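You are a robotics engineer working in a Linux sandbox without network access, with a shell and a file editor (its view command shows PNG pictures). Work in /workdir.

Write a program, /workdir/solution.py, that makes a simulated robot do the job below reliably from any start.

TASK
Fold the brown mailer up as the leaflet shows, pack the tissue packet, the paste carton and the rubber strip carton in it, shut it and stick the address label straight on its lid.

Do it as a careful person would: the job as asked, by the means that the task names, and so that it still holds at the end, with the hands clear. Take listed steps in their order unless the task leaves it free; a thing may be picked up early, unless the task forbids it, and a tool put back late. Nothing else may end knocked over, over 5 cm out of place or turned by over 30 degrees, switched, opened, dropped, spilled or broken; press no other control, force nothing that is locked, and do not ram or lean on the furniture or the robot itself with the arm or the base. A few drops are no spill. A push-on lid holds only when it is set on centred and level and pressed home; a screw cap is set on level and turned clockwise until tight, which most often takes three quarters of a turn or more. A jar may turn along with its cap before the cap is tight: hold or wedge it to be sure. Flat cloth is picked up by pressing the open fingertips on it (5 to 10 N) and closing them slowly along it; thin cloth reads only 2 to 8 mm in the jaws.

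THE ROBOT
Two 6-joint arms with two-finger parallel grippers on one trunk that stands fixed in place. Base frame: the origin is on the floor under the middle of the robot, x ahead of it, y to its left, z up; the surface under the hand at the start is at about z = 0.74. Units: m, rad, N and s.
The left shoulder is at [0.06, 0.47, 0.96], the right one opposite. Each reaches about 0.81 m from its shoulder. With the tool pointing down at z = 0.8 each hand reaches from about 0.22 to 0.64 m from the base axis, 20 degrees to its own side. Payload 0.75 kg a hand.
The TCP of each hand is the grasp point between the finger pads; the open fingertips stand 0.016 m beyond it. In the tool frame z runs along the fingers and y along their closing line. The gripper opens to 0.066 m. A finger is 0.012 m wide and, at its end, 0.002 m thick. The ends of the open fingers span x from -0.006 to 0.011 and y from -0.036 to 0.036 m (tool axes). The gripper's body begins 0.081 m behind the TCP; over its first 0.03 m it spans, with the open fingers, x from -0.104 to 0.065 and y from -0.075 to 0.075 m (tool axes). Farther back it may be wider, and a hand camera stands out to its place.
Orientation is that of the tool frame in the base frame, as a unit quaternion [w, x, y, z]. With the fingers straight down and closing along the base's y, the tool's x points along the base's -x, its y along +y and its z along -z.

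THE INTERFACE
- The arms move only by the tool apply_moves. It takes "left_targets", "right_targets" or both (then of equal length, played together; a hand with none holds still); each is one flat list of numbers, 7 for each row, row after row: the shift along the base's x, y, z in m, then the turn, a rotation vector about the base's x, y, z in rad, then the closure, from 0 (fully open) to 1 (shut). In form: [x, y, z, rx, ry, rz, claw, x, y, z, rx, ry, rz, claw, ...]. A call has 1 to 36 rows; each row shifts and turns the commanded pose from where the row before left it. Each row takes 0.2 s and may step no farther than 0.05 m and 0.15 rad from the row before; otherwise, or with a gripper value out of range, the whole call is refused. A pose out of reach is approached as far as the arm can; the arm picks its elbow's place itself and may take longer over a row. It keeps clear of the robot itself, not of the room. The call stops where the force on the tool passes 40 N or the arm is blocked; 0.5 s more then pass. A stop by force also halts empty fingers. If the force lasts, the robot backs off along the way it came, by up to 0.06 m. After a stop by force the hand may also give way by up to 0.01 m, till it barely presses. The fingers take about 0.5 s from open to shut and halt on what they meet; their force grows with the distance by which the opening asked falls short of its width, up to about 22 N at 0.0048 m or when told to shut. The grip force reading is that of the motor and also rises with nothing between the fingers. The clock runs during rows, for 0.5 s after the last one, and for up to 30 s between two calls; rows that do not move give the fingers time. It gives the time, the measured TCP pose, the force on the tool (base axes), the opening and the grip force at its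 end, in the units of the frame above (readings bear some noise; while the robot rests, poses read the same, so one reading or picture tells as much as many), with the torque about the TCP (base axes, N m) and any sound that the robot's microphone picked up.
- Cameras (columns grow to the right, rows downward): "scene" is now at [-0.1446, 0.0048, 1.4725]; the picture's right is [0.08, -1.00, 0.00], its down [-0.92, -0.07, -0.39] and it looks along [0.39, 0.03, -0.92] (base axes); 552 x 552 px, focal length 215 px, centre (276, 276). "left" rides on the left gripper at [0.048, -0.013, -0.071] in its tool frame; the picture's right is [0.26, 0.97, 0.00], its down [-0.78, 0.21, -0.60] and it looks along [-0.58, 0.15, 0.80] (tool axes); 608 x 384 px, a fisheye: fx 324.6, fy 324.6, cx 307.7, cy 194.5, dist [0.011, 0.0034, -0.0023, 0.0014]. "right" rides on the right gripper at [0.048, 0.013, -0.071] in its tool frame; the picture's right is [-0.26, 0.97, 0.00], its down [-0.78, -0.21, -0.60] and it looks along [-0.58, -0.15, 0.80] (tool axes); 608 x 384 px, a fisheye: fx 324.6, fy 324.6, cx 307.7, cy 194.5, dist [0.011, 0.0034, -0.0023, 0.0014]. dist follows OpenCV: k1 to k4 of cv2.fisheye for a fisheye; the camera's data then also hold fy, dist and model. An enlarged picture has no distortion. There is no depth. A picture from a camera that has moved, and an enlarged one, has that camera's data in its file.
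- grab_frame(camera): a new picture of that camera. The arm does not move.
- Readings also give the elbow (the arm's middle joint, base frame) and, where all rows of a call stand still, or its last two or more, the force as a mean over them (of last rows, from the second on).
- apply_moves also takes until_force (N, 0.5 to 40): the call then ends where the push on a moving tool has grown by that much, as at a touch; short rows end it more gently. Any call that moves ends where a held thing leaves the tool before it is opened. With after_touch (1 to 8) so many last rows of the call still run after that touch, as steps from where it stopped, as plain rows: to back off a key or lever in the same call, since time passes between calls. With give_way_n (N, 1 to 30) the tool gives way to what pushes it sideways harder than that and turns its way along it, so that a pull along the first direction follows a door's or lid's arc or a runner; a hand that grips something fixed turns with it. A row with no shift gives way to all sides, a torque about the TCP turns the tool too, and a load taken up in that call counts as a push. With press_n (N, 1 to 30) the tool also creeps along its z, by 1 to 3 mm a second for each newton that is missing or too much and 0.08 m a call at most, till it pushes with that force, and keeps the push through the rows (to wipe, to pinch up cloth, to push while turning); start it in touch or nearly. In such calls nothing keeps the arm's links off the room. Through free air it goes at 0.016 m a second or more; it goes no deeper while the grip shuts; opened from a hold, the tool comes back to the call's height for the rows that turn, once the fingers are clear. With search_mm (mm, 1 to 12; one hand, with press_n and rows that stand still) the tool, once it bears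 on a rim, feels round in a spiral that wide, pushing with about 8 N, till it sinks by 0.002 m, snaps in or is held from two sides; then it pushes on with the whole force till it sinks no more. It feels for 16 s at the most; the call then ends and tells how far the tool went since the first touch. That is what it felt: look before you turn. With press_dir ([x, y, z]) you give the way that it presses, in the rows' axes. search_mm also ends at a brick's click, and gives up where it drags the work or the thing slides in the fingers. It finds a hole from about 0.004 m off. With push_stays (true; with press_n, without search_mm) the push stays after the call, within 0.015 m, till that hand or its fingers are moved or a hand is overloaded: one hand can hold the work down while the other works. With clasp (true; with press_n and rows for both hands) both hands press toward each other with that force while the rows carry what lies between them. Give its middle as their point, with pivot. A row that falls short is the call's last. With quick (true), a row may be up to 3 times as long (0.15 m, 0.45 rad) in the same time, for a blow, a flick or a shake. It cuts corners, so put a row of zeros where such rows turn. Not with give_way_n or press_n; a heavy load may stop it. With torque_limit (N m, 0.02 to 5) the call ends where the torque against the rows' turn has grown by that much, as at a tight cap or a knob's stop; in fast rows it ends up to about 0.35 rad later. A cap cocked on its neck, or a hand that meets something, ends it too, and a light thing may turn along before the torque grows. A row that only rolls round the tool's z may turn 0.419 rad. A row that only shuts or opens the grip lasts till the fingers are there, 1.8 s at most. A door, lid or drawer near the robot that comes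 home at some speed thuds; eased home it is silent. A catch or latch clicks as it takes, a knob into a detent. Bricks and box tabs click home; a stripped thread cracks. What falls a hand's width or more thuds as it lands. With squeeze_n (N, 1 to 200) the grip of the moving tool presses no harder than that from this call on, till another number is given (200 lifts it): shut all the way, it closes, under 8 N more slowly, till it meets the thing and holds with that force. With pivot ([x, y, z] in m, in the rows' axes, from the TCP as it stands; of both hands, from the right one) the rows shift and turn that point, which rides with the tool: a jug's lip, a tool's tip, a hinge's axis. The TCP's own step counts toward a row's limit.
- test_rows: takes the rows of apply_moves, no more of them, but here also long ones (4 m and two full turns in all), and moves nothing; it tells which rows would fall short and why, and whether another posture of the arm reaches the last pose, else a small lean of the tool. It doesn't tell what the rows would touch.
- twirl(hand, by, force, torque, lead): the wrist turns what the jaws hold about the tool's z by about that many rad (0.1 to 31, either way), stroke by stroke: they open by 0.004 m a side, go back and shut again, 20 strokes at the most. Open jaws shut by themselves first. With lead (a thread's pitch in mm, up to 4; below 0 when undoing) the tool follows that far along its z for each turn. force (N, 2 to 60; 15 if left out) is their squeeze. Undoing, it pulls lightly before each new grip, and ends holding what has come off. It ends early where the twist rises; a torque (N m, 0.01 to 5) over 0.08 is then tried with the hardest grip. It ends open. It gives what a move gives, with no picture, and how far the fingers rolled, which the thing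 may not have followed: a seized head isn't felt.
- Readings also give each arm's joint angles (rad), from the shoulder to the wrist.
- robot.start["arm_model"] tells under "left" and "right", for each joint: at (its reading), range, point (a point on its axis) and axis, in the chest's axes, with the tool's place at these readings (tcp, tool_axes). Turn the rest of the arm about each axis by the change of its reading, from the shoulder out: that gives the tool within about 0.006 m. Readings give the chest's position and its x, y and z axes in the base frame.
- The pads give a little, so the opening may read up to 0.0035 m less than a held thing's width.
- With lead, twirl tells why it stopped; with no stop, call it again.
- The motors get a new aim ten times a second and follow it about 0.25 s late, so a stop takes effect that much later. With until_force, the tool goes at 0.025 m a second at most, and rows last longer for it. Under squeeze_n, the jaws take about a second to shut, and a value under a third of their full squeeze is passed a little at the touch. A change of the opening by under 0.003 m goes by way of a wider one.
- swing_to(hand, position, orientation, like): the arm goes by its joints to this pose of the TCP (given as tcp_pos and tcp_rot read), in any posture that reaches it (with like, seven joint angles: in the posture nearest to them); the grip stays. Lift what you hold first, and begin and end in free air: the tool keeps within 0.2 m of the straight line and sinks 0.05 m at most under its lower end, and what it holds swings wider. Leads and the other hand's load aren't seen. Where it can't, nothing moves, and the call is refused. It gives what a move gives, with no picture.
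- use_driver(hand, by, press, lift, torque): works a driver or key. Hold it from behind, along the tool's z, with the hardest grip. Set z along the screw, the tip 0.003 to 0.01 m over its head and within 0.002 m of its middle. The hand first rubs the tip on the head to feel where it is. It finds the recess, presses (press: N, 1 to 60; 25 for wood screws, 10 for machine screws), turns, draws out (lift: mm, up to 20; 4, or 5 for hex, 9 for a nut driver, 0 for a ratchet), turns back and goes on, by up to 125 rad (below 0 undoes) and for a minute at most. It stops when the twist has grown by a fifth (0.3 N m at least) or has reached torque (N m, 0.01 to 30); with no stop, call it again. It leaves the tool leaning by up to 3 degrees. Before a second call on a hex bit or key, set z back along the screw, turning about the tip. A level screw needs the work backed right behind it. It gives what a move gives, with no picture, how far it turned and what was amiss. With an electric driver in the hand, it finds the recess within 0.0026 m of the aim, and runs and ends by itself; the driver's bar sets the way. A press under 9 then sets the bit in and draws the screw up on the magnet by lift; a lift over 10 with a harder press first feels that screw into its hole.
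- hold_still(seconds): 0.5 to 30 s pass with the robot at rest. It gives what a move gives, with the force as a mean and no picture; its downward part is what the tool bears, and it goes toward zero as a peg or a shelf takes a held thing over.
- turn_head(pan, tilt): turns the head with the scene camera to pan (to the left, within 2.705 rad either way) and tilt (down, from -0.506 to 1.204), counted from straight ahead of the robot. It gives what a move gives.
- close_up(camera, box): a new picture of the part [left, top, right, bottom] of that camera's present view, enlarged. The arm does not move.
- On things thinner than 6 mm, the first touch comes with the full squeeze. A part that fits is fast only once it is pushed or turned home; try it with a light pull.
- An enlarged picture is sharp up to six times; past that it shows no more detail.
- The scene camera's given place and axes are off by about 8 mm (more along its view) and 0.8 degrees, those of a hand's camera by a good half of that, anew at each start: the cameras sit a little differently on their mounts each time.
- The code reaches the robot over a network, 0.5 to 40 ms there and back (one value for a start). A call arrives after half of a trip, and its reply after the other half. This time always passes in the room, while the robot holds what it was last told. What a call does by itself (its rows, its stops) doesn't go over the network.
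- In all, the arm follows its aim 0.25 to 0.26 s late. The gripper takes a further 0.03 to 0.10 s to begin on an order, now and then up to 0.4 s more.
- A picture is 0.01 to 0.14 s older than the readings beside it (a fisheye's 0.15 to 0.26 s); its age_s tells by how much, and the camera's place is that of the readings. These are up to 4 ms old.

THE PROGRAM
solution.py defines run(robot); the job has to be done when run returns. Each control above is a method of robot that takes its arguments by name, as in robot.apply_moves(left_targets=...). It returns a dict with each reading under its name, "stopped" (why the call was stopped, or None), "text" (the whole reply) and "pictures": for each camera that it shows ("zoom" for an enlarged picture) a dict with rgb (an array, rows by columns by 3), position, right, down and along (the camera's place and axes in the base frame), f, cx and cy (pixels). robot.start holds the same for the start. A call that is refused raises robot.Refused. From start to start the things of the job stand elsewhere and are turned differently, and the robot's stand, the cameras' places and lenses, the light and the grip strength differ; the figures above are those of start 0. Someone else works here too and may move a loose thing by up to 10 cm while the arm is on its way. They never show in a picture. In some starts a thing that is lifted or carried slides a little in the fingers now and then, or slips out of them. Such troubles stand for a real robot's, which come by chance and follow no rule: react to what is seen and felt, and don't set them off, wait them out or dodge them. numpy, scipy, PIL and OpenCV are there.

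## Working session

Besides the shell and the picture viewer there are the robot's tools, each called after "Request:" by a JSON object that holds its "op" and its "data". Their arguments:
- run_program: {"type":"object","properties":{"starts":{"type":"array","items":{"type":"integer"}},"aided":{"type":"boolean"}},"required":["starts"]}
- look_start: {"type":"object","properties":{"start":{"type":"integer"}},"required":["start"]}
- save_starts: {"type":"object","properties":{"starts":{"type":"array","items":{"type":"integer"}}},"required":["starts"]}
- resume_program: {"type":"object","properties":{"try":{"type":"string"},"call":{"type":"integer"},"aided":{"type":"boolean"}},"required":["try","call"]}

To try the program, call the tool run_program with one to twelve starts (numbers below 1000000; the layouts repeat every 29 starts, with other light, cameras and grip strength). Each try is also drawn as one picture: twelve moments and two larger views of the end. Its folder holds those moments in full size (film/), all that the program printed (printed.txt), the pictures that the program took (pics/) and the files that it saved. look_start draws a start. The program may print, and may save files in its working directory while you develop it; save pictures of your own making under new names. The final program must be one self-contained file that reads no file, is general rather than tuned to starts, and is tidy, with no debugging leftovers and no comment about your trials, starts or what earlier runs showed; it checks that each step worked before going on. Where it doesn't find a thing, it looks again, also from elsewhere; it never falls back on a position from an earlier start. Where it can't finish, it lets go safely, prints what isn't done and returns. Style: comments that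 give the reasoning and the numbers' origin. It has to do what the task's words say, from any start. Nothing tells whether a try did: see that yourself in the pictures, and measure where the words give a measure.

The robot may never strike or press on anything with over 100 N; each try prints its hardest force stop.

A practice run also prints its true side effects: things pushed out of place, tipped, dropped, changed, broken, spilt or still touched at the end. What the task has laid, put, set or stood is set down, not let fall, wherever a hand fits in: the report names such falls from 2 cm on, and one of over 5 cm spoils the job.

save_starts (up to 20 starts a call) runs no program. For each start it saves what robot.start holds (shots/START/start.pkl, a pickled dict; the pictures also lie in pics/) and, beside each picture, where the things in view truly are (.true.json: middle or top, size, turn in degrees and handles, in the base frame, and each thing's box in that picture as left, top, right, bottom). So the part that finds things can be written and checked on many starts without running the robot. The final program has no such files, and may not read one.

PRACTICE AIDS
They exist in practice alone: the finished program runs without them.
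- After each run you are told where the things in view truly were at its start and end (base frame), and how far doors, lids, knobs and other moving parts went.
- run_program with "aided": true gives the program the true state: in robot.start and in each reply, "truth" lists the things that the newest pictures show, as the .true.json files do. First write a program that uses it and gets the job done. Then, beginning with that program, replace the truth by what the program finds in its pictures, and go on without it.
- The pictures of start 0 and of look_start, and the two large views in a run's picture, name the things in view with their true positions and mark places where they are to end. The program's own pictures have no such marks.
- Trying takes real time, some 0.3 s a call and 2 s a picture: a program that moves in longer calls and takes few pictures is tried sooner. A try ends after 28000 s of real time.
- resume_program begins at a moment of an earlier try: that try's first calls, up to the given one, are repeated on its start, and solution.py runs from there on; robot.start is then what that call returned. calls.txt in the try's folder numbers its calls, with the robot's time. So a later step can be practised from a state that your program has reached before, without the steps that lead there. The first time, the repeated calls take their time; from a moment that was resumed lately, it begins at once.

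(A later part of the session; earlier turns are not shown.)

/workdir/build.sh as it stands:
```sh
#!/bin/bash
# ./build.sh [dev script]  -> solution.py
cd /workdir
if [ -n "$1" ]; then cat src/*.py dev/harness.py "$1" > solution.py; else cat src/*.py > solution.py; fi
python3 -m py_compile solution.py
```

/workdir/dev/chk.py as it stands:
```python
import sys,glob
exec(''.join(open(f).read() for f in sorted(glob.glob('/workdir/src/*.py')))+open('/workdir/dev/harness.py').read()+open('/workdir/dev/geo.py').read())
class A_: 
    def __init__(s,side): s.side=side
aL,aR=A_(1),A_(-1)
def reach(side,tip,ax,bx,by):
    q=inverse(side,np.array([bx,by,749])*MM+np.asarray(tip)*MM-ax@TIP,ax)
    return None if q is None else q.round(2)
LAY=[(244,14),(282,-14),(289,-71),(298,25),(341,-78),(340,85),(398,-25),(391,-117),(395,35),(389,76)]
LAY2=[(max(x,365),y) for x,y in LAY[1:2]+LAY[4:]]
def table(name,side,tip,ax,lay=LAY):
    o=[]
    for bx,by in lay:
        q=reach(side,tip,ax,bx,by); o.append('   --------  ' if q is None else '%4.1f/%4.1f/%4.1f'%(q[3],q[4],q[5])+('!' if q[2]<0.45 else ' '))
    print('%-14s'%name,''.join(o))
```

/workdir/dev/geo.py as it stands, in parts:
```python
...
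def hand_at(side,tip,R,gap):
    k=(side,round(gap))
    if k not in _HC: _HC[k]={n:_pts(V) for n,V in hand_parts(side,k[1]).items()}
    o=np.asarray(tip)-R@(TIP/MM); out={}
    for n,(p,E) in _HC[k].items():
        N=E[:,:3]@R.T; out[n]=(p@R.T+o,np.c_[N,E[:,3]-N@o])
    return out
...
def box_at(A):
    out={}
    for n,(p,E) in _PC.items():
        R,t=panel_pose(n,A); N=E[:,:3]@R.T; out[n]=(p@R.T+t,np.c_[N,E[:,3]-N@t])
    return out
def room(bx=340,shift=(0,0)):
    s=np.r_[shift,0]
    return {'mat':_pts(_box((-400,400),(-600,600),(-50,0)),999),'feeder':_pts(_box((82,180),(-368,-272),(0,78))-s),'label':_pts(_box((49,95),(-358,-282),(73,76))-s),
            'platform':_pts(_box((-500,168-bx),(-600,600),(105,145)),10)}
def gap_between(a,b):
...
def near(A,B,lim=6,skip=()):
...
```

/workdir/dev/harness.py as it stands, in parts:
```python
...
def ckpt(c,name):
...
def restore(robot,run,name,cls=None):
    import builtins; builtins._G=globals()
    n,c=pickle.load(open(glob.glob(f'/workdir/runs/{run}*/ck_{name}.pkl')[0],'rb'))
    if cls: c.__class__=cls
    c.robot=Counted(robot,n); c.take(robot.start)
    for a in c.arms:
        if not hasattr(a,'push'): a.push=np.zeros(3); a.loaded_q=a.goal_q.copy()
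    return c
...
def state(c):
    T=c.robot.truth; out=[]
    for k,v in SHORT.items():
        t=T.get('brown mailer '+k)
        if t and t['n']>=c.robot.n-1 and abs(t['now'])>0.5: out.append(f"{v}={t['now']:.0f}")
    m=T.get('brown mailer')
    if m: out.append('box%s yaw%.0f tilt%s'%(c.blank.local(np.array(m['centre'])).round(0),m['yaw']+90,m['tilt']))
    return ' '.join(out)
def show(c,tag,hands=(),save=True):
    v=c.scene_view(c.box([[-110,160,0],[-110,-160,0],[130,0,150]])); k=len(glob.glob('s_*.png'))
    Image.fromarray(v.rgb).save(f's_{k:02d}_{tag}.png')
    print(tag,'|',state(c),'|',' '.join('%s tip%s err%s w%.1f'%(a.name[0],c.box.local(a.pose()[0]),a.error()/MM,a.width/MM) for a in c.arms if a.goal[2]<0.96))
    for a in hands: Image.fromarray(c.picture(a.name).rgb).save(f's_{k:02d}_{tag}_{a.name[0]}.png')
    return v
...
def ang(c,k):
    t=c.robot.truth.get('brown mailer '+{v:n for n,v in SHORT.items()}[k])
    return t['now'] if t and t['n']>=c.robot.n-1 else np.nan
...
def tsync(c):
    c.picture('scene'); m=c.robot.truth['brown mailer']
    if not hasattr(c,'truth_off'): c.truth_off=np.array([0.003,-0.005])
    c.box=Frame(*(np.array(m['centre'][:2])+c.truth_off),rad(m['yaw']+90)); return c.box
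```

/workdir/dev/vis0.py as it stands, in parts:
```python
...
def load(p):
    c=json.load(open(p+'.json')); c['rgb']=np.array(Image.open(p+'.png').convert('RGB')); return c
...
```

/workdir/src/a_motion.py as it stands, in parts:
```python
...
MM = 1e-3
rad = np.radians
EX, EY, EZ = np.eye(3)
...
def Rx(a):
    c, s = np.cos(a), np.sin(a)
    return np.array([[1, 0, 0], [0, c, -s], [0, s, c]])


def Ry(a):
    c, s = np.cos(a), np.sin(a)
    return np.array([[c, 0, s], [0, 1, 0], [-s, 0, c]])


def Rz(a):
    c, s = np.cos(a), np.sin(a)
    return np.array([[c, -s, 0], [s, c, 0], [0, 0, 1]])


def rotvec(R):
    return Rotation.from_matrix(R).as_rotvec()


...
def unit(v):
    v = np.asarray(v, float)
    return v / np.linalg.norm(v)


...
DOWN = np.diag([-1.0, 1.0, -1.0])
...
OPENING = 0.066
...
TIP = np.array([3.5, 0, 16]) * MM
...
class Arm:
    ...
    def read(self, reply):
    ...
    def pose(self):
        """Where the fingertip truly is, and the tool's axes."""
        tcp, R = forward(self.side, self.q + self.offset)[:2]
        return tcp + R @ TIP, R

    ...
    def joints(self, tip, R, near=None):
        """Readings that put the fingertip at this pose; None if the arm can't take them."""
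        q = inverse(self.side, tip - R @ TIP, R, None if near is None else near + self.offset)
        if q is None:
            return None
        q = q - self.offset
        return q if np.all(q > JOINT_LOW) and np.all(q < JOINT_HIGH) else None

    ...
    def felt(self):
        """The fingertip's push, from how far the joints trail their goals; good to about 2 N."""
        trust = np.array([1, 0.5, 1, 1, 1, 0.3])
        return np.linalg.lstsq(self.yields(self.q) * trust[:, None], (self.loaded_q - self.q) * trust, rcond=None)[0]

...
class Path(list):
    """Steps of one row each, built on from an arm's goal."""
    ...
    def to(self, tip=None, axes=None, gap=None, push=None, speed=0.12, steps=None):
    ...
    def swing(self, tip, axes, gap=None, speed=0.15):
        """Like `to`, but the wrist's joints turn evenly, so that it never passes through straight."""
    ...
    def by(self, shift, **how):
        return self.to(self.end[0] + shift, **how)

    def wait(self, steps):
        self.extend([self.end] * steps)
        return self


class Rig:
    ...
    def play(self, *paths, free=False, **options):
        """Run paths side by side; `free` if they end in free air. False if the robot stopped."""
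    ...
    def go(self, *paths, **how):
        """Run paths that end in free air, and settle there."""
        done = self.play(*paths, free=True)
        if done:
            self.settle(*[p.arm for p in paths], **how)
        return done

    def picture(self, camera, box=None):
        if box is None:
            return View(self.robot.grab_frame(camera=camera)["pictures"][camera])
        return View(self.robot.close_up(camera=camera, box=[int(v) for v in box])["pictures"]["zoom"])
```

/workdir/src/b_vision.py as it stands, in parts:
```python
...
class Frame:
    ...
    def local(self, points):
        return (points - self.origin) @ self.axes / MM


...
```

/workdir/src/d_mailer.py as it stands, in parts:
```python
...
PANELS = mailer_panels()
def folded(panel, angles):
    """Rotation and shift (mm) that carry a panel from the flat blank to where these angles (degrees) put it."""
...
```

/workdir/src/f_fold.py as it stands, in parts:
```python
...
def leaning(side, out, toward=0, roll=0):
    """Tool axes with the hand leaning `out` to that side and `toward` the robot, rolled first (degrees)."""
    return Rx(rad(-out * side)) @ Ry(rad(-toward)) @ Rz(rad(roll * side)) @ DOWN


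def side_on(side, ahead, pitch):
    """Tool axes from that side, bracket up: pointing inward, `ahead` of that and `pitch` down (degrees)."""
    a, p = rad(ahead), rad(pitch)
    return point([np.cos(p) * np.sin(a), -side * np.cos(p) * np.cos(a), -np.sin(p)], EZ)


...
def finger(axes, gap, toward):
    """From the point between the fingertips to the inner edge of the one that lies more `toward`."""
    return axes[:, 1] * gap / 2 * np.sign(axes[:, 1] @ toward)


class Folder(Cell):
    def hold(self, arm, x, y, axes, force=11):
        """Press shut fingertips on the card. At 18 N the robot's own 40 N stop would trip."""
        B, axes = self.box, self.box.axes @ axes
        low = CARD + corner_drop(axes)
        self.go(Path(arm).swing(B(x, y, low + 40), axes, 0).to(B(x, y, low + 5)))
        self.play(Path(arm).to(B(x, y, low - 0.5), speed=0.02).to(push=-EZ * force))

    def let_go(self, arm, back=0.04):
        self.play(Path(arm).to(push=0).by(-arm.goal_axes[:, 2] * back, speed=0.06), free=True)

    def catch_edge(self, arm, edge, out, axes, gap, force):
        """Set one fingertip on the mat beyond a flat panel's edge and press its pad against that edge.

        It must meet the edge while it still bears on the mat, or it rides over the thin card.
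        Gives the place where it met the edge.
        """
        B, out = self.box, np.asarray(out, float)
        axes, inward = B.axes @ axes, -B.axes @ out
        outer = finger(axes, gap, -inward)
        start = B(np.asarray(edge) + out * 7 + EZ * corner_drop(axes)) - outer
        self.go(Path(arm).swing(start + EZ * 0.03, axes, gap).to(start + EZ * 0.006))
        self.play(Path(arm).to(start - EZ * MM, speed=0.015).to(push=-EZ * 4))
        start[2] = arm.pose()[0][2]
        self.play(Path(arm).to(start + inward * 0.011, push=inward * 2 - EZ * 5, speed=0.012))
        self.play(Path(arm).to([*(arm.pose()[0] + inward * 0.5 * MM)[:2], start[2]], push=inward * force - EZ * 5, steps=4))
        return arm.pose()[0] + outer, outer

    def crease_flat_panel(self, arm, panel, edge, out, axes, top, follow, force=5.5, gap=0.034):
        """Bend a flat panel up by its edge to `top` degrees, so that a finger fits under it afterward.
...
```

```bash
cd /workdir; cat >> src/f_fold.py <<'EOF'

    def wedge_under(self, arm, start, end, axes, gap, force=2):
        """Slide the lower fingertip along the mat, under a raised flap and on under the panel that bears it."""
        B, axes = self.box, self.box.axes @ axes
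        lower, way = finger(axes, gap, -EZ), unit(B(*end, 0) - B(*start, 0))
        self.go(Path(arm).swing(B(*start, 35) - lower - way * 0.01, axes, gap).to(B(*start, 7) - lower))
        self.play(Path(arm).to(B(*start, 0) - lower, speed=0.015).to(push=-EZ * 3))
        z = B.local(arm.pose()[0] + lower)[2]
        self.play(Path(arm).to(B(*end, z) - lower, push=way * force * 2 - EZ * 2, speed=0.02))

    def behind(self, panel, angles, spot, axes, gap, length):
        """Where the hand goes to bear on a panel's outer face at `spot`, and the way that it pushes.

        It bears with the foremost corner of the last `length` mm of its lower finger (of both, when shut).
        """
        R, t = folded(panel, angles)
        normal = self.box.axes @ R @ EZ
        corners = np.array([[x, y, -l] for l in (0, length) for x in (-5 - 0.356 * l, 5 + 0.203 * l)
                            for y in (0.098 * l if gap else -2 - 0.429 * l, 2 + 0.429 * l)])
        corners = (corners * [1, -np.sign(axes[2, 1]) or 1, 1]) @ axes.T * MM + finger(axes, gap, -EZ)
        weight = np.exp((corners - corners[0]) @ normal / (2 * MM))
        corner = weight @ corners / weight.sum()
        corner += normal * ((corners - corner) @ normal).max()
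        across = self.box.axes @ R @ np.r_[PANELS[panel][2], 0]
        corner -= across * ((corner - finger(axes, gap, -EZ)) @ across)
        return self.box(R @ [*spot, 0] + t) - corner, normal
EOF
cat > dev/e6.py <<'EOF'
def run(robot):
    c=restore(robot,'034','half',Folder); L,R=c.left,c.right; B=c.box
    a,h=R,L; s=a.side; g=0.06
    c.hold(h,20,-15,side_on(-s,5,55),11); print(h.q)
    c.crease_flat_panel(a,a.name+' front ear',(-71,133.1*s),(0,s),leaning(s,9),36,0.6,force=4.5); print(state(c))
    ax=leaning(s,47)
    c.wedge_under(a,(-80,138*s),(-90,76*s),ax,g); print(B.local(a.pose()[0]+finger(a.pose()[1],g,-EZ)),a.felt(),state(c))
    show(c,'in'); ckpt(c,'ffork')
    for b in range(20,151,5):
        t,n=c.behind('front',{'front':b},(-95,76*s),B.axes@ax,g,18)
        t[2]=max(t[2],a.goal[2]) if b<50 else t[2]
        c.play(Path(a).to(t,push=n*min(5,b/8),steps=2))
        if b%15==0: print(b,B.local(a.pose()[0]+finger(a.pose()[1],g,-EZ)),a.felt(),state(c))
        if b in(60,150): show(c,str(b))
    c.play(Path(a).wait(25)); print(state(c))
    p=Path(a)
    for b in range(145,74,-5): p.to(c.behind('front',{'front':b},(-95,76*s),B.axes@ax,g,18)[0],push=0,steps=1)
    c.play(p.by(EY*0.06*s+EZ*0.05)); c.let_go(h); show(c,'rest')
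    ckpt(c,'front')
EOF
./build.sh dev/e6.py
```

```text
(no output)
```

Request:
{"op": "resume_program", "data": {"try": "034_start13", "call": 72, "aided": true}}

```text
start 13: the program ran to its end; ended at 215 s after 46 calls; force stops 1, the hardest at 40 N; side effects: parcel is still touched; parcel right front ear is still touched; picture: runs/035_start13/film.png
truly, at the start (base frame, m): brown mailer middle [0.341, -0.026, 0.75], turned -90.0 degrees; tissue packet middle [0.413, 0.273, 0.757], turned 120.0 degrees; brown mailer inside top [0.345, -0.026, 0.752], turned -90.0 degrees; paste carton middle [0.302, 0.379, 0.758], turned -155.0 degrees; rubber strip carton middle [0.531, 0.151, 0.757], turned -98.0 degrees; address label middle [0.411, -0.346, 0.824], turned -90.0 degrees; brown mailer right outer wall middle [0.34, -0.148, 0.75], turned to 0.0 degrees (shut 90.0, open 0.0); brown mailer right back ear middle [0.415, -0.137, 0.75], turned to 0.0 degrees (shut 90.0, open 0.0); brown mailer right wall top middle [0.339, -0.181, 0.75], turned to -0.0 degrees (shut 90.0, open 0.0); brown mailer right front ear middle [0.265, -0.136, 0.75], turned to -0.0 degrees (shut 90.0, open 0.0); brown mailer back wall middle [0.417, -0.026, 0.75], turned to -0.0 degrees (shut 90.0, open 0.0); brown mailer front wall middle [0.264, -0.025, 0.75], turned to 0.0 degrees (shut 90.0, open 0.0); packing board middle [0.413, -0.026, 0.744], turned -90.0 degrees; brown mailer right inner wall middle [0.339, -0.212, 0.75], turned to -0.0 degrees (shut 90.0, open 0.0); brown mailer left inner wall middle [0.342, 0.16, 0.75], turned to -0.0 degrees (shut 90.0, open 0.0); brown mailer left wall top middle [0.342, 0.129, 0.75], turned to -0.0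 degrees (shut 90.0, open 0.0)
truly, at the end (base frame, m): brown mailer middle [0.351, -0.024, 0.753], turned -90.0 degrees; tissue packet middle [0.413, 0.273, 0.757], turned 120.0 degrees; brown mailer inside top [0.355, -0.024, 0.754], turned -90.0 degrees; paste carton middle [0.302, 0.38, 0.758], turned -155.0 degrees; rubber strip carton middle [0.531, 0.151, 0.757], turned -98.0 degrees; address label middle [0.411, -0.346, 0.824], turned -90.0 degrees; packing board middle [0.413, -0.026, 0.744], turned -90.0 degrees; brown mailer back wall middle [0.421, -0.024, 0.771], turned to 38.6 degrees (shut 90.0, open 0.0); brown mailer front wall middle [0.314, -0.023, 0.78], turned to 110.5 degrees (shut 90.0, open 0.0); brown mailer right front ear middle [0.32, -0.132, 0.779], turned to 20.8 degrees (shut 90.0, open 0.0); brown mailer right outer wall middle [0.35, -0.147, 0.753], turned to -6.0 degrees (shut 90.0, open 0.0); brown mailer right back ear middle [0.419, -0.135, 0.773], turned to 0.1 degrees (shut 90.0, open 0.0); brown mailer lid middle [0.48, -0.023, 0.818], turned to 0.2 degrees (shut 90.0, open 0.0); brown mailer right wall top middle [0.35, -0.179, 0.75], turned to 4.7 degrees (shut 90.0, open 0.0); brown mailer left back ear middle [0.421, 0.086, 0.767], turned to 0.2 degrees (shut 90.0, open 0.0); brown mailer left front ear middle [0.314, 0.087, 0.776], turned to -0.2 degrees (shut 90.0, open 0.0)
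truly, parts that move: brown mailer right outer wall turns from 90 (shut) to 0 (open) degrees: 0 at the start, -6.1 to 0.3 on the way, -6 at the end; brown mailer right back ear turns from 90 (shut) to 0 (open) degrees: 0 at the start, 0 to 0.2 on the way, 0.1 at the end; brown mailer right wall top turns from 90 (shut) to 0 (open) degrees: -0 at the start, -0 to 4.8 on the way, 4.7 at the end; brown mailer right front ear turns from 90 (shut) to 0 (open) degrees: -0 at the start, -0 to 42.4 on the way, 20.8 at the end; brown mailer back wall turns from 90 (shut) to 0 (open) degrees: -0 at the start, -0 to 80.7 on the way, 38.6 at the end; brown mailer front wall turns from 90 (shut) to 0 (open) degrees: 0 at the start, 0 to 110.7 on the way, 110.5 at the end; brown mailer right inner wall turns from 90 (shut) to 0 (open) degrees: -0 at the start, -0 to -0 on the way, -0 at the end; brown mailer left inner wall turns from 90 (shut) to 0 (open) degrees: -0 at the start, -0 to -0 on the way, -0 at the end
[-0.9  0.8  1.4 -0.7  0.5  1.2]
B=39 rfe=17 box[3. 5. 1.] yaw-1 tilt0
[-86.3 -81.1   1.6] [  1.6  16.9 -10.3] F=11 B=39 rfe=40 box[3. 5. 2.] yaw-1 tilt0
in | F=11 B=39 rfe=40 box[3. 5. 2.] yaw-1 tilt0 | l tip[ 21.  -13.6   3.8] err[-1.  -1.4  1.2] w0.1 r tip[-85.9 -60.5  23.4] err[-4.1  5.  -0.8] w60.7
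CKPT ffork call 95 t=181.3
30 [-99.1 -79.2   8.8] [0.3 0.2 7.5] F=14 B=39 rfe=42 box[3. 5. 2.] yaw-1 tilt1
45 [-94.2 -79.   20.2] [ 2.  -0.6  5.1] F=28 B=39 rfe=42 box[4. 6. 3.] yaw-1 tilt2
60 [-83.7 -79.1  29.2] [3.6 2.  3.2] F=51 B=39 rfe=40 box[4. 6. 2.] yaw-1 tilt0
60 | F=51 B=39 rfe=40 box[4. 6. 2.] yaw-1 tilt0 | l tip[ 21.8 -13.    4.1] err[-1.8 -2.   0.9] w0.1 r tip[-83.1 -58.4  51. ] err[-1.2  2.9  2.6] w61.5
75 [-69.4 -79.3  35.5] [ 0.7 -1.7  3.8] F=73 B=39 rfe=32 box[4. 6. 1.] yaw-1 tilt0
90 [-56.9 -77.6  41.5] [ 2.5 -0.3  1.7] F=91 B=39 rfe=24 box[5. 6. 1.] yaw-1 tilt0
105 [-50.9 -77.7  41.8] [ 7.4  4.6 -2.5] F=98 B=39 rfe=24 rt=1 box[5. 6. 2.] yaw-1 tilt0
120 [-41.3 -77.   42.5] [11.3 10.1 -7.6] F=107 B=39 rfe=22 lo=1 ro=-4 rt=5 box[7. 7. 3.] yaw0 tilt1
   STOP call 118 stopped in row 3 (right hand): the force on the tool passed its limit at 40 N (the readings are from after the
```

```bash
cd /workdir
cat > dev/e6.py <<'EOF'
def run(robot):
    c=restore(robot,'034','half',Folder); L,R=c.left,c.right; B=c.box
    a,h=R,L; s=a.side; g=0.06
    def at(b,f=0,X=140,y=70):
        Rw,t=folded('back',{'back':b}); T=Ry(rad(-f)); piv=np.array([-47.5,0,1.3])
        ax=B.axes@leaning(s,90-np.interp(b+f,[0,20,70],[43,42,30]))@Rz(rad(min(b+f,75)*s))
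        return dict(tip=B(piv+T@(Rw@[X,y*s,0]+t-piv))-ax[:,1]*g/2*s,axes=ax),B.axes@T@Rw@EZ
    k=at(30,y=150)[0]
    c.go(Path(a).to(k['tip'],k['axes']).to(**at(30)[0]))
    c.hold(h,-64,0,side_on(-s,20,55),11); print(h.q)
    p=Path(a)
    for b in(35,40,45,50): k,n=at(b); p.to(**k,push=n*(b-35)/10,steps=2)
    c.play(p); print(state(c))
    for f in range(5,61,5):
        k,n=at(52,f); c.play(Path(a).to(**k,push=n*2,steps=2))
        if f%15==0: print(f,a.felt(),h.felt(),state(c))
    show(c,'tilt'); c.play(Path(a).wait(12))
    p=Path(a)
    for f in range(55,29,-5): p.to(**at(52-(55-f)*0.5,f)[0],push=0,steps=1)
    c.play(p); print(state(c)); c.play(Path(h).to(push=-EZ*3))
    p=Path(a)
    for f in range(25,-1,-5): p.to(**at(30+f*0.3,f)[0],push=0,steps=1)
    c.play(p.by(EY*0.08*s)); print(state(c)); c.let_go(h); B=tsync(c); show(c,'rest')
    ckpt(c,'front1')
    c.hold(h,20,35,side_on(-s,10,55),11)
    f0=ang(c,'F'); print(f0); f0=30 if f0!=f0 else f0
    def pad(f,back=0):
        lean=np.interp(f,[30,60,100,147],[5,20,25,10])
        ax=B.axes@leaning(s,15,0)@Rz(0); ax=B.axes@Ry(rad(-lean))@Rx(rad(-12*s))@Rz(rad(-90*s))@DOWN
        Rw,t=folded('front',{'front':f}); edge=B(Rw@[-104.6,-35,0]+t); face=B(Rw@[-96.6,-35,0]+t)
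        n=B.axes@Rw@EZ; tip=edge+ax[:,2]*0.008
        tip=tip-n*max(0,(tip-face)@n) if f<100 else face
        return tip-finger(ax,0.05,-EX)-EX*back*MM,ax,n
    t,ax,n=pad(f0,8); print(ax[:,0])
    c.go(Path(a).swing(t+EZ*0.04,ax,0.05).to(t))
    for f in np.arange(f0,150,5):
        t,ax,n=pad(f); c.play(Path(a).to(t,ax,push=unit(n+EX*(f<90))*min(5.5,(f-f0)/3),steps=2))
        if int(f-f0+.5)%15==0: print(round(f),B.local(a.pose()[0]+finger(ax,0.05,-EX)),a.felt(),state(c))
    c.play(Path(a).wait(25)); show(c,'over')
    p=Path(a)
    for f in range(145,74,-5): p.to(*pad(f)[:2],push=0,steps=1)
    c.play(p.by(EZ*0.05)); c.let_go(h); show(c,'rest')
    ckpt(c,'front')
EOF
./build.sh dev/e6.py
```

```text
(no output)
```

Request:
{"op": "resume_program", "data": {"try": "034_start13", "call": 72, "aided": true}}

```text
start 13: the program ran to its end; ended at 196 s after 39 calls; force stops 1, the hardest at 40 N; side effects: parcel is still touched; parcel right dust is still touched; parcel left dust is still touched; picture: runs/036_start13/film.png
truly, at the start (base frame, m): brown mailer middle [0.341, -0.026, 0.75], turned -90.0 degrees; tissue packet middle [0.413, 0.273, 0.757], turned 120.0 degrees; brown mailer inside top [0.345, -0.026, 0.752], turned -90.0 degrees; paste carton middle [0.302, 0.379, 0.758], turned -155.0 degrees; rubber strip carton middle [0.531, 0.151, 0.757], turned -98.0 degrees; address label middle [0.411, -0.346, 0.824], turned -90.0 degrees; brown mailer right outer wall middle [0.34, -0.148, 0.75], turned to 0.0 degrees (shut 90.0, open 0.0); brown mailer right back ear middle [0.415, -0.137, 0.75], turned to 0.0 degrees (shut 90.0, open 0.0); brown mailer right wall top middle [0.339, -0.181, 0.75], turned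 to -0.0 degrees (shut 90.0, open 0.0); brown mailer right front ear middle [0.265, -0.136, 0.75], turned to -0.0 degrees (shut 90.0, open 0.0); brown mailer back wall middle [0.417, -0.026, 0.75], turned to -0.0 degrees (shut 90.0, open 0.0); brown mailer front wall middle [0.264, -0.025, 0.75], turned to 0.0 degrees (shut 90.0, open 0.0); packing board middle [0.413, -0.026, 0.744], turned -90.0 degrees; brown mailer right inner wall middle [0.339, -0.212, 0.75], turned to -0.0 degrees (shut 90.0, open 0.0); brown mailer left inner wall middle [0.342, 0.16, 0.75], turned to -0.0 degrees (shut 90.0, open 0.0); brown mailer left wall top middle [0.342, 0.129, 0.75], turned to -0.0 degrees (shut 90.0, open 0.0)
truly, at the end (base frame, m): brown mailer middle [0.323, -0.025, 0.75], turned -105.0 degrees; tissue packet middle [0.413, 0.272, 0.757], turned 120.0 degrees; brown mailer inside top [0.327, -0.027, 0.752], turned -105.0 degrees; paste carton middle [0.302, 0.379, 0.758], turned -155.0 degrees; rubber strip carton middle [0.531, 0.15, 0.757], turned -98.0 degrees; address label middle [0.411, -0.347, 0.824], turned -90.0 degrees; brown mailer right back ear middle [0.35, -0.147, 0.776], turned to 1.0 degrees (shut 90.0, open 0.0); brown mailer right lid wing middle [0.371, -0.143, 0.85], turned to 28.9 degrees (shut 90.0, open 0.0); brown mailer back wall middle [0.38, -0.041, 0.777], turned to 65.7 degrees (shut 90.0, open 0.0); packing board middle [0.413, -0.027, 0.744], turned -90.0 degrees; brown mailer left back ear middle [0.409, 0.065, 0.776], turned to 0.2 degrees (shut 90.0, open 0.0); brown mailer left outer wall middle [0.355, 0.093, 0.751], turned to 0.4 degrees (shut 90.0, open 0.0); brown mailer right outer wall middle [0.291, -0.144, 0.751],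 turned to 0.1 degrees (shut 90.0, open 0.0); brown mailer lid middle [0.407, -0.049, 0.847], turned to 4.2 degrees (shut 90.0, open 0.0); brown mailer front wall middle [0.249, -0.005, 0.751], turned to 0.5 degrees (shut 90.0, open 0.0); brown mailer right wall top middle [0.282, -0.175, 0.751], turned to -0.0 degrees (shut 90.0, open 0.0)
truly, parts that move: brown mailer right outer wall turns from 90 (shut) to 0 (open) degrees: 0 at the start, 0 to 1.7 on the way, 0.1 at the end; brown mailer right back ear turns from 90 (shut) to 0 (open) degrees: 0 at the start, 0 to 1 on the way, 1 at the end; brown mailer right wall top turns from 90 (shut) to 0 (open) degrees: -0 at the start, -0 to -0 on the way, -0 at the end; brown mailer right front ear turns from 90 (shut) to 0 (open) degrees: -0 at the start, -0 to 0.1 on the way, 0.1 at the end; brown mailer back wall turns from 90 (shut) to 0 (open) degrees: -0 at the start, -0 to 103.3 on the way, 65.7 at the end; brown mailer front wall turns from 90 (shut) to 0 (open) degrees: 0 at the start, 0 to 12.2 on the way, 0.5 at the end; brown mailer right inner wall turns from 90 (shut) to 0 (open) degrees: -0 at the start, -0 to -0 on the way, -0 at the end; brown mailer left inner wall turns from 90 (shut) to 0 (open) degrees: -0 at the start, -0 to -0 on the way, -0 at the end
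[-1.1  0.7  1.8 -0.4  0.2  0.6]
F=2 B=50 rw=21 box[3. 4. 4.] yaw0 tilt3
15 [-1.6 -1.5  0.9] [  1.   -4.4 -12.8] F=9 B=64 Lid=2 lo=1 rw=21 box[3. 4. 9.] yaw0 tilt9
30 [-2.5 -2.7 -0.2] [  0.9  -4.  -12.5] F=12 B=77 Lid=4 lo=2 rw=21 box[ 2.  4. 11.] yaw-1 tilt12
45 [-2.5 -2.5  0.3] [  0.8  -3.6 -12.2] F=11 B=92 Lid=5 lo=2 ro=2 rw=21 box[ 2.  3. 11.] yaw-1 tilt11
60 [-7.5 -5.3 -0.7] [  0.8  -2.8 -11.9] F=11 B=103 Lid=6 Tk=-3 lo=2 ro=2 rw=21 box[ 2.  3. 11.] yaw-1 tilt11
tilt | F=11 B=103 Lid=6 Tk=-3 lo=2 ro=2 rw=21 box[ 2.  3. 11.] yaw-1 tilt11 | l tip[-64.6   1.3   3.3] err[ 0.6 -1.3  1.7] w0.1 r tip[-58.8 -67.9 177.3] err[-3.6  1.8 -0.8] w61.5
B=81 Lid=3 lo=1 ro=2 rw=21 box[3. 3. 1.] yaw-1 tilt0
B=43 Lid=-1 rw=21 box[-16.   2.   2.] yaw-11 tilt1
rest | B=43 Lid=-1 rw=21 box[-16.   2.   2.] yaw-11 tilt1 | l tip[-53.7  13.6  38.9] err[-2.7  0.9 -1.2] w0.1 r tip[ 152.8 -103.1   66.8] err[ 1.9 -0.  -0.3] w60.0
CKPT front1 call 105 t=184.2
0.5
[-0.2 -1.  -0.2]
   STOP call 111 stopped in row 11 (right hand): the force on the tool passed its limit at 40 N (the readings are from after th
```

```bash
cd /workdir
sed -i 's/np.asarray(edge) + out \* 7 +/np.asarray(edge) + out * 5 +/; s/start + inward \* 0.011/start + inward * 0.009/' src/f_fold.py
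cat > dev/e6.py <<'EOF'
def run(robot):
    c=restore(robot,'034','half',Folder); L,R=c.left,c.right; B=c.box
    a,h=R,L; s=a.side; g=0.05
    c.hold(h,20,35,side_on(-s,-10,60),11); print(h.q)
    def axes(lean): return Ry(rad(-lean))@Rx(rad(-12*s))@Rz(rad(-90*s))@DOWN
    print(axes(5)[:,0], a.joints(B(-80,-35,5),axes(5)))
    c.crease_flat_panel(a,'front',(-104.6,-30),(-1,0),axes(6),45,0.6,force=8.5,gap=g); print(state(c))
    show(c,'rest'); ckpt(c,'front1')
    c.picture('scene'); f0=ang(c,'F'); print(f0)
    if not f0>10: return
    def pad(f,back=0):
        lean=np.interp(f,[20,60,100,147],[8,20,25,10])
        ax=B.axes@axes(lean)
        Rw,t=folded('front',{'front':f}); edge=B(Rw@[-104.6,-35,0]+t); face=B(Rw@[-96.6,-35,0]+t)
        n=B.axes@Rw@EZ; tip=edge+ax[:,2]*0.008
        tip=tip-n*max(0,(tip-face)@n) if f<100 else face
        return tip-finger(ax,0.05,-EX)-EX*back*MM,ax,n
    t,ax,n=pad(f0,8)
    c.go(Path(a).swing(t+EZ*0.02,ax,0.05).to(t))
    for f in np.arange(f0,150,5):
        t,ax,n=pad(f); c.play(Path(a).to(t,ax,push=unit(n+EX*(f<90))*min(4.5,(f-f0)/3),steps=2))
        if int(f-f0+.5)%15==0: print(round(f),B.local(a.pose()[0]+finger(ax,0.05,-EX)),a.felt(),state(c))
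    c.play(Path(a).wait(25)); show(c,'over')
    p=Path(a)
    for f in range(145,74,-5): p.to(*pad(f)[:2],push=0,steps=1)
    c.play(p.by(EZ*0.05)); c.let_go(h); show(c,'rest')
    ckpt(c,'front')
EOF
./build.sh dev/e6.py
```

```text
(no output)
```

Request:
{"op": "resume_program", "data": {"try": "034_start13", "call": 72, "aided": true}}

```text
start 13: the program ran to its end; ended at 165 s after 17 calls; force stops 0; side effects: parcel is still touched; picture: runs/037_start13/film.png
truly, at the start (base frame, m): brown mailer middle [0.341, -0.026, 0.75], turned -90.0 degrees; tissue packet middle [0.413, 0.273, 0.757], turned 120.0 degrees; brown mailer inside top [0.345, -0.026, 0.752], turned -90.0 degrees; paste carton middle [0.302, 0.379, 0.758], turned -155.0 degrees; rubber strip carton middle [0.531, 0.151, 0.757], turned -98.0 degrees; address label middle [0.411, -0.346, 0.824], turned -90.0 degrees; brown mailer right outer wall middle [0.34, -0.148, 0.75], turned to 0.0 degrees (shut 90.0, open 0.0); brown mailer right back ear middle [0.415, -0.137, 0.75], turned to 0.0 degrees (shut 90.0, open 0.0); brown mailer right wall top middle [0.339, -0.181, 0.75], turned to -0.0 degrees (shut 90.0, open 0.0); brown mailer right front ear middle [0.265, -0.136, 0.75], turned to -0.0 degrees (shut 90.0, open 0.0); brown mailer back wall middle [0.417, -0.026, 0.75], turned to -0.0 degrees (shut 90.0, open 0.0); brown mailer front wall middle [0.264, -0.025, 0.75], turned to 0.0 degrees (shut 90.0, open 0.0); packing board middle [0.413, -0.026, 0.744], turned -90.0 degrees; brown mailer right inner wall middle [0.339, -0.212, 0.75], turned to -0.0 degrees (shut 90.0, open 0.0); brown mailer left inner wall middle [0.342, 0.16, 0.75], turned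 to -0.0 degrees (shut 90.0, open 0.0); brown mailer left wall top middle [0.342, 0.129, 0.75], turned to -0.0 degrees (shut 90.0, open 0.0)
truly, at the end (base frame, m): brown mailer middle [0.349, -0.026, 0.75], turned -90.0 degrees; tissue packet middle [0.413, 0.273, 0.757], turned 120.0 degrees; brown mailer inside top [0.353, -0.026, 0.752], turned -90.0 degrees; paste carton middle [0.302, 0.379, 0.758], turned -155.0 degrees; rubber strip carton middle [0.531, 0.151, 0.757], turned -98.0 degrees; address label middle [0.411, -0.346, 0.824], turned -90.0 degrees; brown mailer back wall middle [0.419, -0.026, 0.769], turned to 39.0 degrees (shut 90.0, open 0.0); packing board middle [0.413, -0.026, 0.744], turned -90.0 degrees; brown mailer front wall middle [0.272, -0.026, 0.751], turned to 1.2 degrees (shut 90.0, open 0.0); brown mailer left back ear middle [0.417, 0.085, 0.768], turned to 0.2 degrees (shut 90.0, open 0.0); brown mailer left outer wall middle [0.348, 0.097, 0.751], turned to 0.1 degrees (shut 90.0, open 0.0); brown mailer right front ear middle [0.274, -0.137, 0.751], turned to 0.0 degrees (shut 90.0, open 0.0); brown mailer left wall top middle [0.348, 0.129, 0.751], turned to -0.0 degrees (shut 90.0, open 0.0); brown mailer left front ear middle [0.273, 0.084, 0.751], turned to 0.0 degrees (shut 90.0, open 0.0); brown mailer lid middle [0.477, -0.026, 0.816], turned to 0.4 degrees (shut 90.0, open 0.0); brown mailer left lid wing middle [0.476, 0.077, 0.816], turned to 0.3 degrees (shut 90.0, open 0.0)
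truly, parts that move: brown mailer right outer wall turns from 90 (shut) to 0 (open) degrees: 0 at the start, 0 to 0.3 on the way, 0.3 at the end; brown mailer right back ear turns from 90 (shut) to 0 (open) degrees: 0 at the start, 0 to 0.1 on the way, 0.1 at the end; brown mailer right wall top turns from 90 (shut) to 0 (open) degrees: -0 at the start, -0 to -0 on the way, -0 at the end; brown mailer right front ear turns from 90 (shut) to 0 (open) degrees: -0 at the start, -0 to -0 on the way, 0 at the end; brown mailer back wall turns from 90 (shut) to 0 (open) degrees: -0 at the start, -0 to 39.1 on the way, 39 at the end; brown mailer front wall turns from 90 (shut) to 0 (open) degrees: 0 at the start, 0 to 1.2 on the way, 1.2 at the end; brown mailer right inner wall turns from 90 (shut) to 0 (open) degrees: -0 at the start, -0 to -0 on the way, -0 at the end; brown mailer left inner wall turns from 90 (shut) to 0 (open) degrees: -0 at the start, -0 to -0 on the way, -0 at the end
[-0.8  0.8  1.5 -0.6  0.7  1.5]
[ 0.  -1.  -0.2] [ 1.1  0.5  1.9  0.1  0.5 -0.4]
   TEXT 82 right hand out of reach, approached as far as the arm can: row 4 (row 4: the arm would meet the robot's body; short by 0.006 m and 0.017 rad)
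F=1 B=39 box[5. 5. 1.] yaw0 tilt0
rest | F=1 B=39 box[5. 5. 1.] yaw0 tilt0 | l tip[22.3 36.8  3.9] err[-2.3 -1.8  0.7] w0.1 r tip[-70.8 -19.   53.3] err[ -0.8  -8.6 -10.8] w50.2
CKPT front1 call 88 t=164.5
1.2
```

```bash
cd /workdir; cat > dev/e7.py <<'EOF'
import re
def run(robot):
    c=restore(robot,'008','cal',Folder); a=c.right; s=-1
    def probe(name,ax,z=0.752,y=-0.05,gap=0.05):
        tcp,R=a.aim; t=np.array([0.36,y,z+0.1])-ax@TIP
        rows=[*(t-tcp),*rotvec(ax@R.T),1-gap/OPENING, 0,0,-0.1,0,0,0,1-gap/OPENING]+[-0.008,0,0,0,0,0,1-gap/OPENING]*32
        r=robot.test_rows(right_targets=[float(v) for v in rows])
        m=re.search(r'row (\d+)',r['text'])
        x=0.36-0.008*(int(m.group(1))-2.5) if m else 0
        H=hand_at(-1,np.array([x,y,z])/MM,ax,gap/MM)
        P=np.concatenate([v[0] for v in H.values()]); 
        lim=[P[(P[:,2]>lo)&(P[:,2]<lo+20),0].min() if ((P[:,2]>lo)&(P[:,2]<lo+20)).any() else 0 for lo in range(750,950,20)]
        print('%-22s xmin %.3f'%(name,x),np.array(lim).astype(int), '' if m and 'body' in r['text'] else r['text'][:150])
    print('z from 750 by 20')
    for lean in(0,15,30): probe(f'railx lean{lean}',Ry(rad(-lean))@Rx(rad(12))@Rz(rad(90))@DOWN)
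    probe('railx gap0',Rx(rad(12))@Rz(rad(90))@DOWN,gap=0.0)
    probe('railx gap66',Rx(rad(12))@Rz(rad(90))@DOWN,gap=0.066)
    for p in(55,40,30): probe(f'side p{p}',side_on(s,0,p),gap=0)
    probe('down',DOWN); probe('down hi',DOWN,z=0.85); probe('down hi2',DOWN,z=0.89); probe('down y-.15',DOWN,y=-0.15);probe('down y+.05',DOWN,y=0.05)
    probe('down t20',leaning(s,0,20)); probe('down t35',leaning(s,0,35)); probe('fork',leaning(s,47))
    probe('side 70/55',side_on(s,70,55),gap=0); probe('side 45/45',side_on(s,45,45),gap=0)
EOF
cat dev/geo.py >> dev/e7.py; ./build.sh dev/e7.py
```

```text
(no output)
```

Request:
{"op": "resume_program", "data": {"try": "008_start13", "call": 34}}

```text
start 13: the program ran to its end; ended at 42 s after 18 calls; force stops 0; side effects: none; picture: runs/038_start13/film.png
truly, at the start (base frame, m): brown mailer middle [0.341, -0.026, 0.75], turned -90.0 degrees; tissue packet middle [0.413, 0.273, 0.757], turned 120.0 degrees; brown mailer inside top [0.345, -0.026, 0.752], turned -90.0 degrees; paste carton middle [0.302, 0.379, 0.758], turned -155.0 degrees; rubber strip carton middle [0.531, 0.151, 0.757], turned -98.0 degrees; address label middle [0.411, -0.346, 0.824], turned -90.0 degrees; brown mailer right outer wall middle [0.34, -0.148, 0.75], turned to 0.0 degrees (shut 90.0, open 0.0); brown mailer right back ear middle [0.415, -0.137, 0.75], turned to 0.0 degrees (shut 90.0, open 0.0); brown mailer right wall top middle [0.339, -0.181, 0.75], turned to -0.0 degrees (shut 90.0, open 0.0); brown mailer right front ear middle [0.265, -0.136, 0.75], turned to -0.0 degrees (shut 90.0, open 0.0); brown mailer back wall middle [0.417, -0.026, 0.75], turned to -0.0 degrees (shut 90.0, open 0.0); brown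 mailer front wall middle [0.264, -0.025, 0.75], turned to 0.0 degrees (shut 90.0, open 0.0); packing board middle [0.413, -0.026, 0.744], turned -90.0 degrees; brown mailer right inner wall middle [0.339, -0.212, 0.75], turned to -0.0 degrees (shut 90.0, open 0.0); brown mailer left inner wall middle [0.342, 0.16, 0.75], turned to -0.0 degrees (shut 90.0, open 0.0); brown mailer left wall top middle [0.342, 0.129, 0.75], turned to -0.0 degrees (shut 90.0, open 0.0)
truly, at the end (base frame, m): brown mailer middle [0.341, -0.026, 0.75], turned -90.0 degrees; tissue packet middle [0.413, 0.273, 0.757], turned 120.0 degrees; brown mailer inside top [0.345, -0.026, 0.752], turned -90.0 degrees; paste carton middle [0.302, 0.379, 0.758], turned -155.0 degrees; rubber strip carton middle [0.531, 0.151, 0.757], turned -98.0 degrees; address label middle [0.411, -0.346, 0.824], turned -90.0 degrees; label feeder middle [0.471, -0.347, 0.786], turned -90.0 degrees; brown mailer right inner wall middle [0.339, -0.212, 0.75], turned to -0.0 degrees (shut 90.0, open 0.0); bare wing panel middle [0.389, -0.645, 0.753], turned 90.0 degrees; brown mailer right wall top middle [0.339, -0.181, 0.75], turned to -0.0 degrees (shut 90.0, open 0.0); brown mailer left inner wall middle [0.342, 0.16, 0.75], turned to -0.0 degrees (shut 90.0, open 0.0); brown mailer right outer wall middle [0.34, -0.148, 0.75], turned to 0.0 degrees (shut 90.0, open 0.0); brown mailer right front ear middle [0.265, -0.136, 0.75], turned to -0.0 degrees (shut 90.0, open 0.0); bare tail panel middle [0.39, -0.72, 0.753], turned -90.0 degrees; brown mailer left wall top middle [0.342, 0.129, 0.75], turned to -0.0 degrees (shut 90.0, open 0.0); brown mailer right back ear middle [0.415, -0.137, 0.75], turned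 to 0.0 degrees (shut 90.0, open 0.0)
truly, parts that move: brown mailer right outer wall turns from 90 (shut) to 0 (open) degrees: 0 at the start, 0 to 0 on the way, 0 at the end; brown mailer right back ear turns from 90 (shut) to 0 (open) degrees: 0 at the start, 0 to 0 on the way, 0 at the end; brown mailer right wall top turns from 90 (shut) to 0 (open) degrees: -0 at the start, -0 to -0 on the way, -0 at the end; brown mailer right front ear turns from 90 (shut) to 0 (open) degrees: -0 at the start, -0 to -0 on the way, -0 at the end; brown mailer back wall turns from 90 (shut) to 0 (open) degrees: -0 at the start, -0 to -0 on the way, -0 at the end; brown mailer front wall turns from 90 (shut) to 0 (open) degrees: 0 at the start, 0 to 0 on the way, 0 at the end; brown mailer right inner wall turns from 90 (shut) to 0 (open) degrees: -0 at the start, -0 to -0 on the way, -0 at the end; brown mailer left inner wall turns from 90 (shut) to 0 (open) degrees: -0 at the start, -0 to -0 on the way, -0 at the end
z from 750 by 20
railx lean0            xmin 0.252 [218 209 201 201 177 177 192 219 219 219] 
railx lean15           xmin 0.276 [231 214 207 178 173 187 205 200 195 189] 
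railx lean30           xmin 0.300 [236 191 180 177 200 193 184 172 160 150] 
railx gap0             xmin 0.252 [243 234 226 226 177 177 192 219 219 219] 
railx gap66            xmin 0.252 [210 201 193 193 177 177 192 219 219 219] 
side p55               xmin 0.252 [237 227 226 177 177 177 219 219 219 219] 
side p40               xmin 0.252 [228 226 177 177 177 192 219 219 219   0] 
side p30               xmin 0.252 [226 177 177 177 192 219 219 219 231   0] 
down                   xmin 0.204 [194 188 183 181 145 144 197 185 185 185] 
down hi                xmin 0.000 [  0   0   0   0   0  -9 -15 -21 -22 -59] every row is in reach
down hi2               xmin 0.000 [  0   0   0   0   0   0   0  -9 -15 -21] every row is in reach
down y-.15             xmin 0.204 [194 188 183 181 145 144 197 185 185 185] 
down y+.05             xmin 0.372 [362 356 351 349 314 312 365 353 353 353] right hand would fall short: row 1, 22, 23, 24, 25, 26, 27, 28, 29, 30, 31, 32, 33, 34 (row 1: joint 2 at its end (1 is at the shoulder); short by 0.0
down t20               xmin 0.268 [249 235 223 178 181 207 198 191 184 176] 
down t35               xmin 0.284 [254 232 178 180 200 179 165 151 137 130] 
fork                   xmin 0.236 [213 210 210 176 176 210 210 217 217 217] 
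side 70/55             xmin 0.284 [251 227 176 178 186 176 162 149 136 128] 
side 45/45             xmin 0.292 [250 195 184 175 182 168 153 138 141 153]
```

```bash
cd /workdir
sed -i 's/_box((-500,168-bx),(-600,600),(105,145))/_box((-500,177-bx),(-600,600),(40,145))/' dev/geo.py
cat > /tmp/p1.py <<'EOF'
exec(open('/workdir/dev/chk.py').read())
import json
print(LAY)
for az,p in((0,40),(-15,40),(-10,45),(-10,50)):
    table(f'A {az},{p}',1,(22,60,4),side_on(1,az,p))
    H=hand_at(1,(22,60,6),side_on(1,az,p),0)
    for b in(40,60,75,85): print('    ',b,near(H,box_at({'B':b,'Lid':4}),5,skip=[('f+','floor'),('f-','floor')]))
print(open('/workdir/start0/pics/000_scene.json').read()[:300])
for f in glob.glob('/workdir/shots/0/pics/*scene*.true.json'):
    for t in json.load(open(f)) if isinstance(json.load(open(f)),list) else json.load(open(f)).get('things',[]):
        if 'leaf' in t['name'] or 'sheet' in t['name'] or 'feeder' in t['name']: print(t)
    d=json.load(open(f)); print([t['name'] for t in d if 'mailer' not in t['name']] if isinstance(d,list) else d.keys())
EOF
python3 /tmp/p1.py
```

```text
[(244, 14), (282, -14), (289, -71), (298, 25), (341, -78), (340, 85), (398, -25), (391, -117), (395, 35), (389, 76)]
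A 0,40         -2.2/ 0.7/ 2.8 -2.0/ 0.6/ 2.6 -1.9/ 0.5/ 2.4 -1.9/ 0.7/ 2.6 -1.6/ 0.6/ 2.2 -1.7/ 0.8/ 2.6 -1.5/ 0.7/ 2.1 -1.3/ 0.6/ 1.8 -1.5/ 0.7/ 2.3 -1.5/ 0.8/ 2.4 
     40 
     60 rail/lw:-7
     75 rail/lw:-3 plate/lw:-1
     85 rail/lw:-2 plate/lw:-1 f+/lbe:1 f+/lw:3 f+/B:4 f+/Lid:5
A -15,40       -1.7/ 0.7/ 2.6 -1.5/ 0.7/ 2.4 -1.5/ 0.7/ 2.2 -1.5/ 0.8/ 2.5 -1.3/ 0.8/ 2.1 -1.3/ 0.9/ 2.5 -1.2/ 0.9/ 2.1 -1.1/ 0.9/ 1.8 -1.2/ 0.9/ 2.2 -1.2/ 0.9/ 2.3 
     40 rail/lw:-2
     60 rail/lw:-11 f+/lbe:-1 plate/lw:-1
     75 rail/lw:-10 f+/lbe:-7 plate/lw:-1 f+/B:2 f+/lw:2
     85 f+/lbe:-10 motor/lw:-10 f+/lw:-9 rail/lw:-6 f+/B:-5 d405/lw:-4 f+/Lid:-2 plate/lw:-1 d405/Lid:3 d405/Tk:4
A -10,45       -1.7/ 0.6/ 2.5 -1.5/ 0.6/ 2.3 -1.4/ 0.6/ 2.1 -1.5/ 0.7/ 2.4 -1.2/ 0.7/ 1.9 -1.3/ 0.8/ 2.4 -1.1/ 0.8/ 1.9 -1.0/ 0.8/ 1.6 -1.2/ 0.8/ 2.1 -1.2/ 0.8/ 2.2 
     40 rail/lw:2
     60 rail/lw:-11 plate/lw:-1
     75 rail/lw:-11 f+/lbe:-2 plate/lw:-1
     85 rail/lw:-11 f+/lbe:-8 f+/lw:-5 motor/lw:-4 f+/B:-2 d405/lw:-1 plate/lw:-1 f+/Lid:0
A -10,50       -1.6/ 0.5/ 2.3 -1.4/ 0.6/ 2.1 -1.2/ 0.5/ 1.9 -1.4/ 0.6/ 2.2 -1.0/ 0.6/ 1.7 -1.2/ 0.7/ 2.2 -1.0/ 0.8/ 1.8 -0.8/ 0.8/ 1.5 -1.1/ 0.8/ 2.0 -1.1/ 0.8/ 2.1 
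     40 
     60 rail/lw:-10 plate/lw:-1 rail/Lid:4
     75 rail/lw:-11 f+/lbe:-1 plate/lw:-1
     85 rail/lw:-11 f+/lbe:-7 f+/lw:-5 motor/lw:-4 f+/B:-2 f+/Lid:-1 plate/lw:-1 d405/lw:1 d405/Lid:5
{"position": [-0.1446, 0.0048, 1.4725], "right": [0.0762, -0.9971, 0.0], "down": [-0.9162, -0.07, -0.3945], "along": [0.3933, 0.03, -0.9189], "f": 215.1, "cx": 276.0, "cy": 276.0, "age_s": 0.029}
dict_keys(['time_s', 'things'])
```

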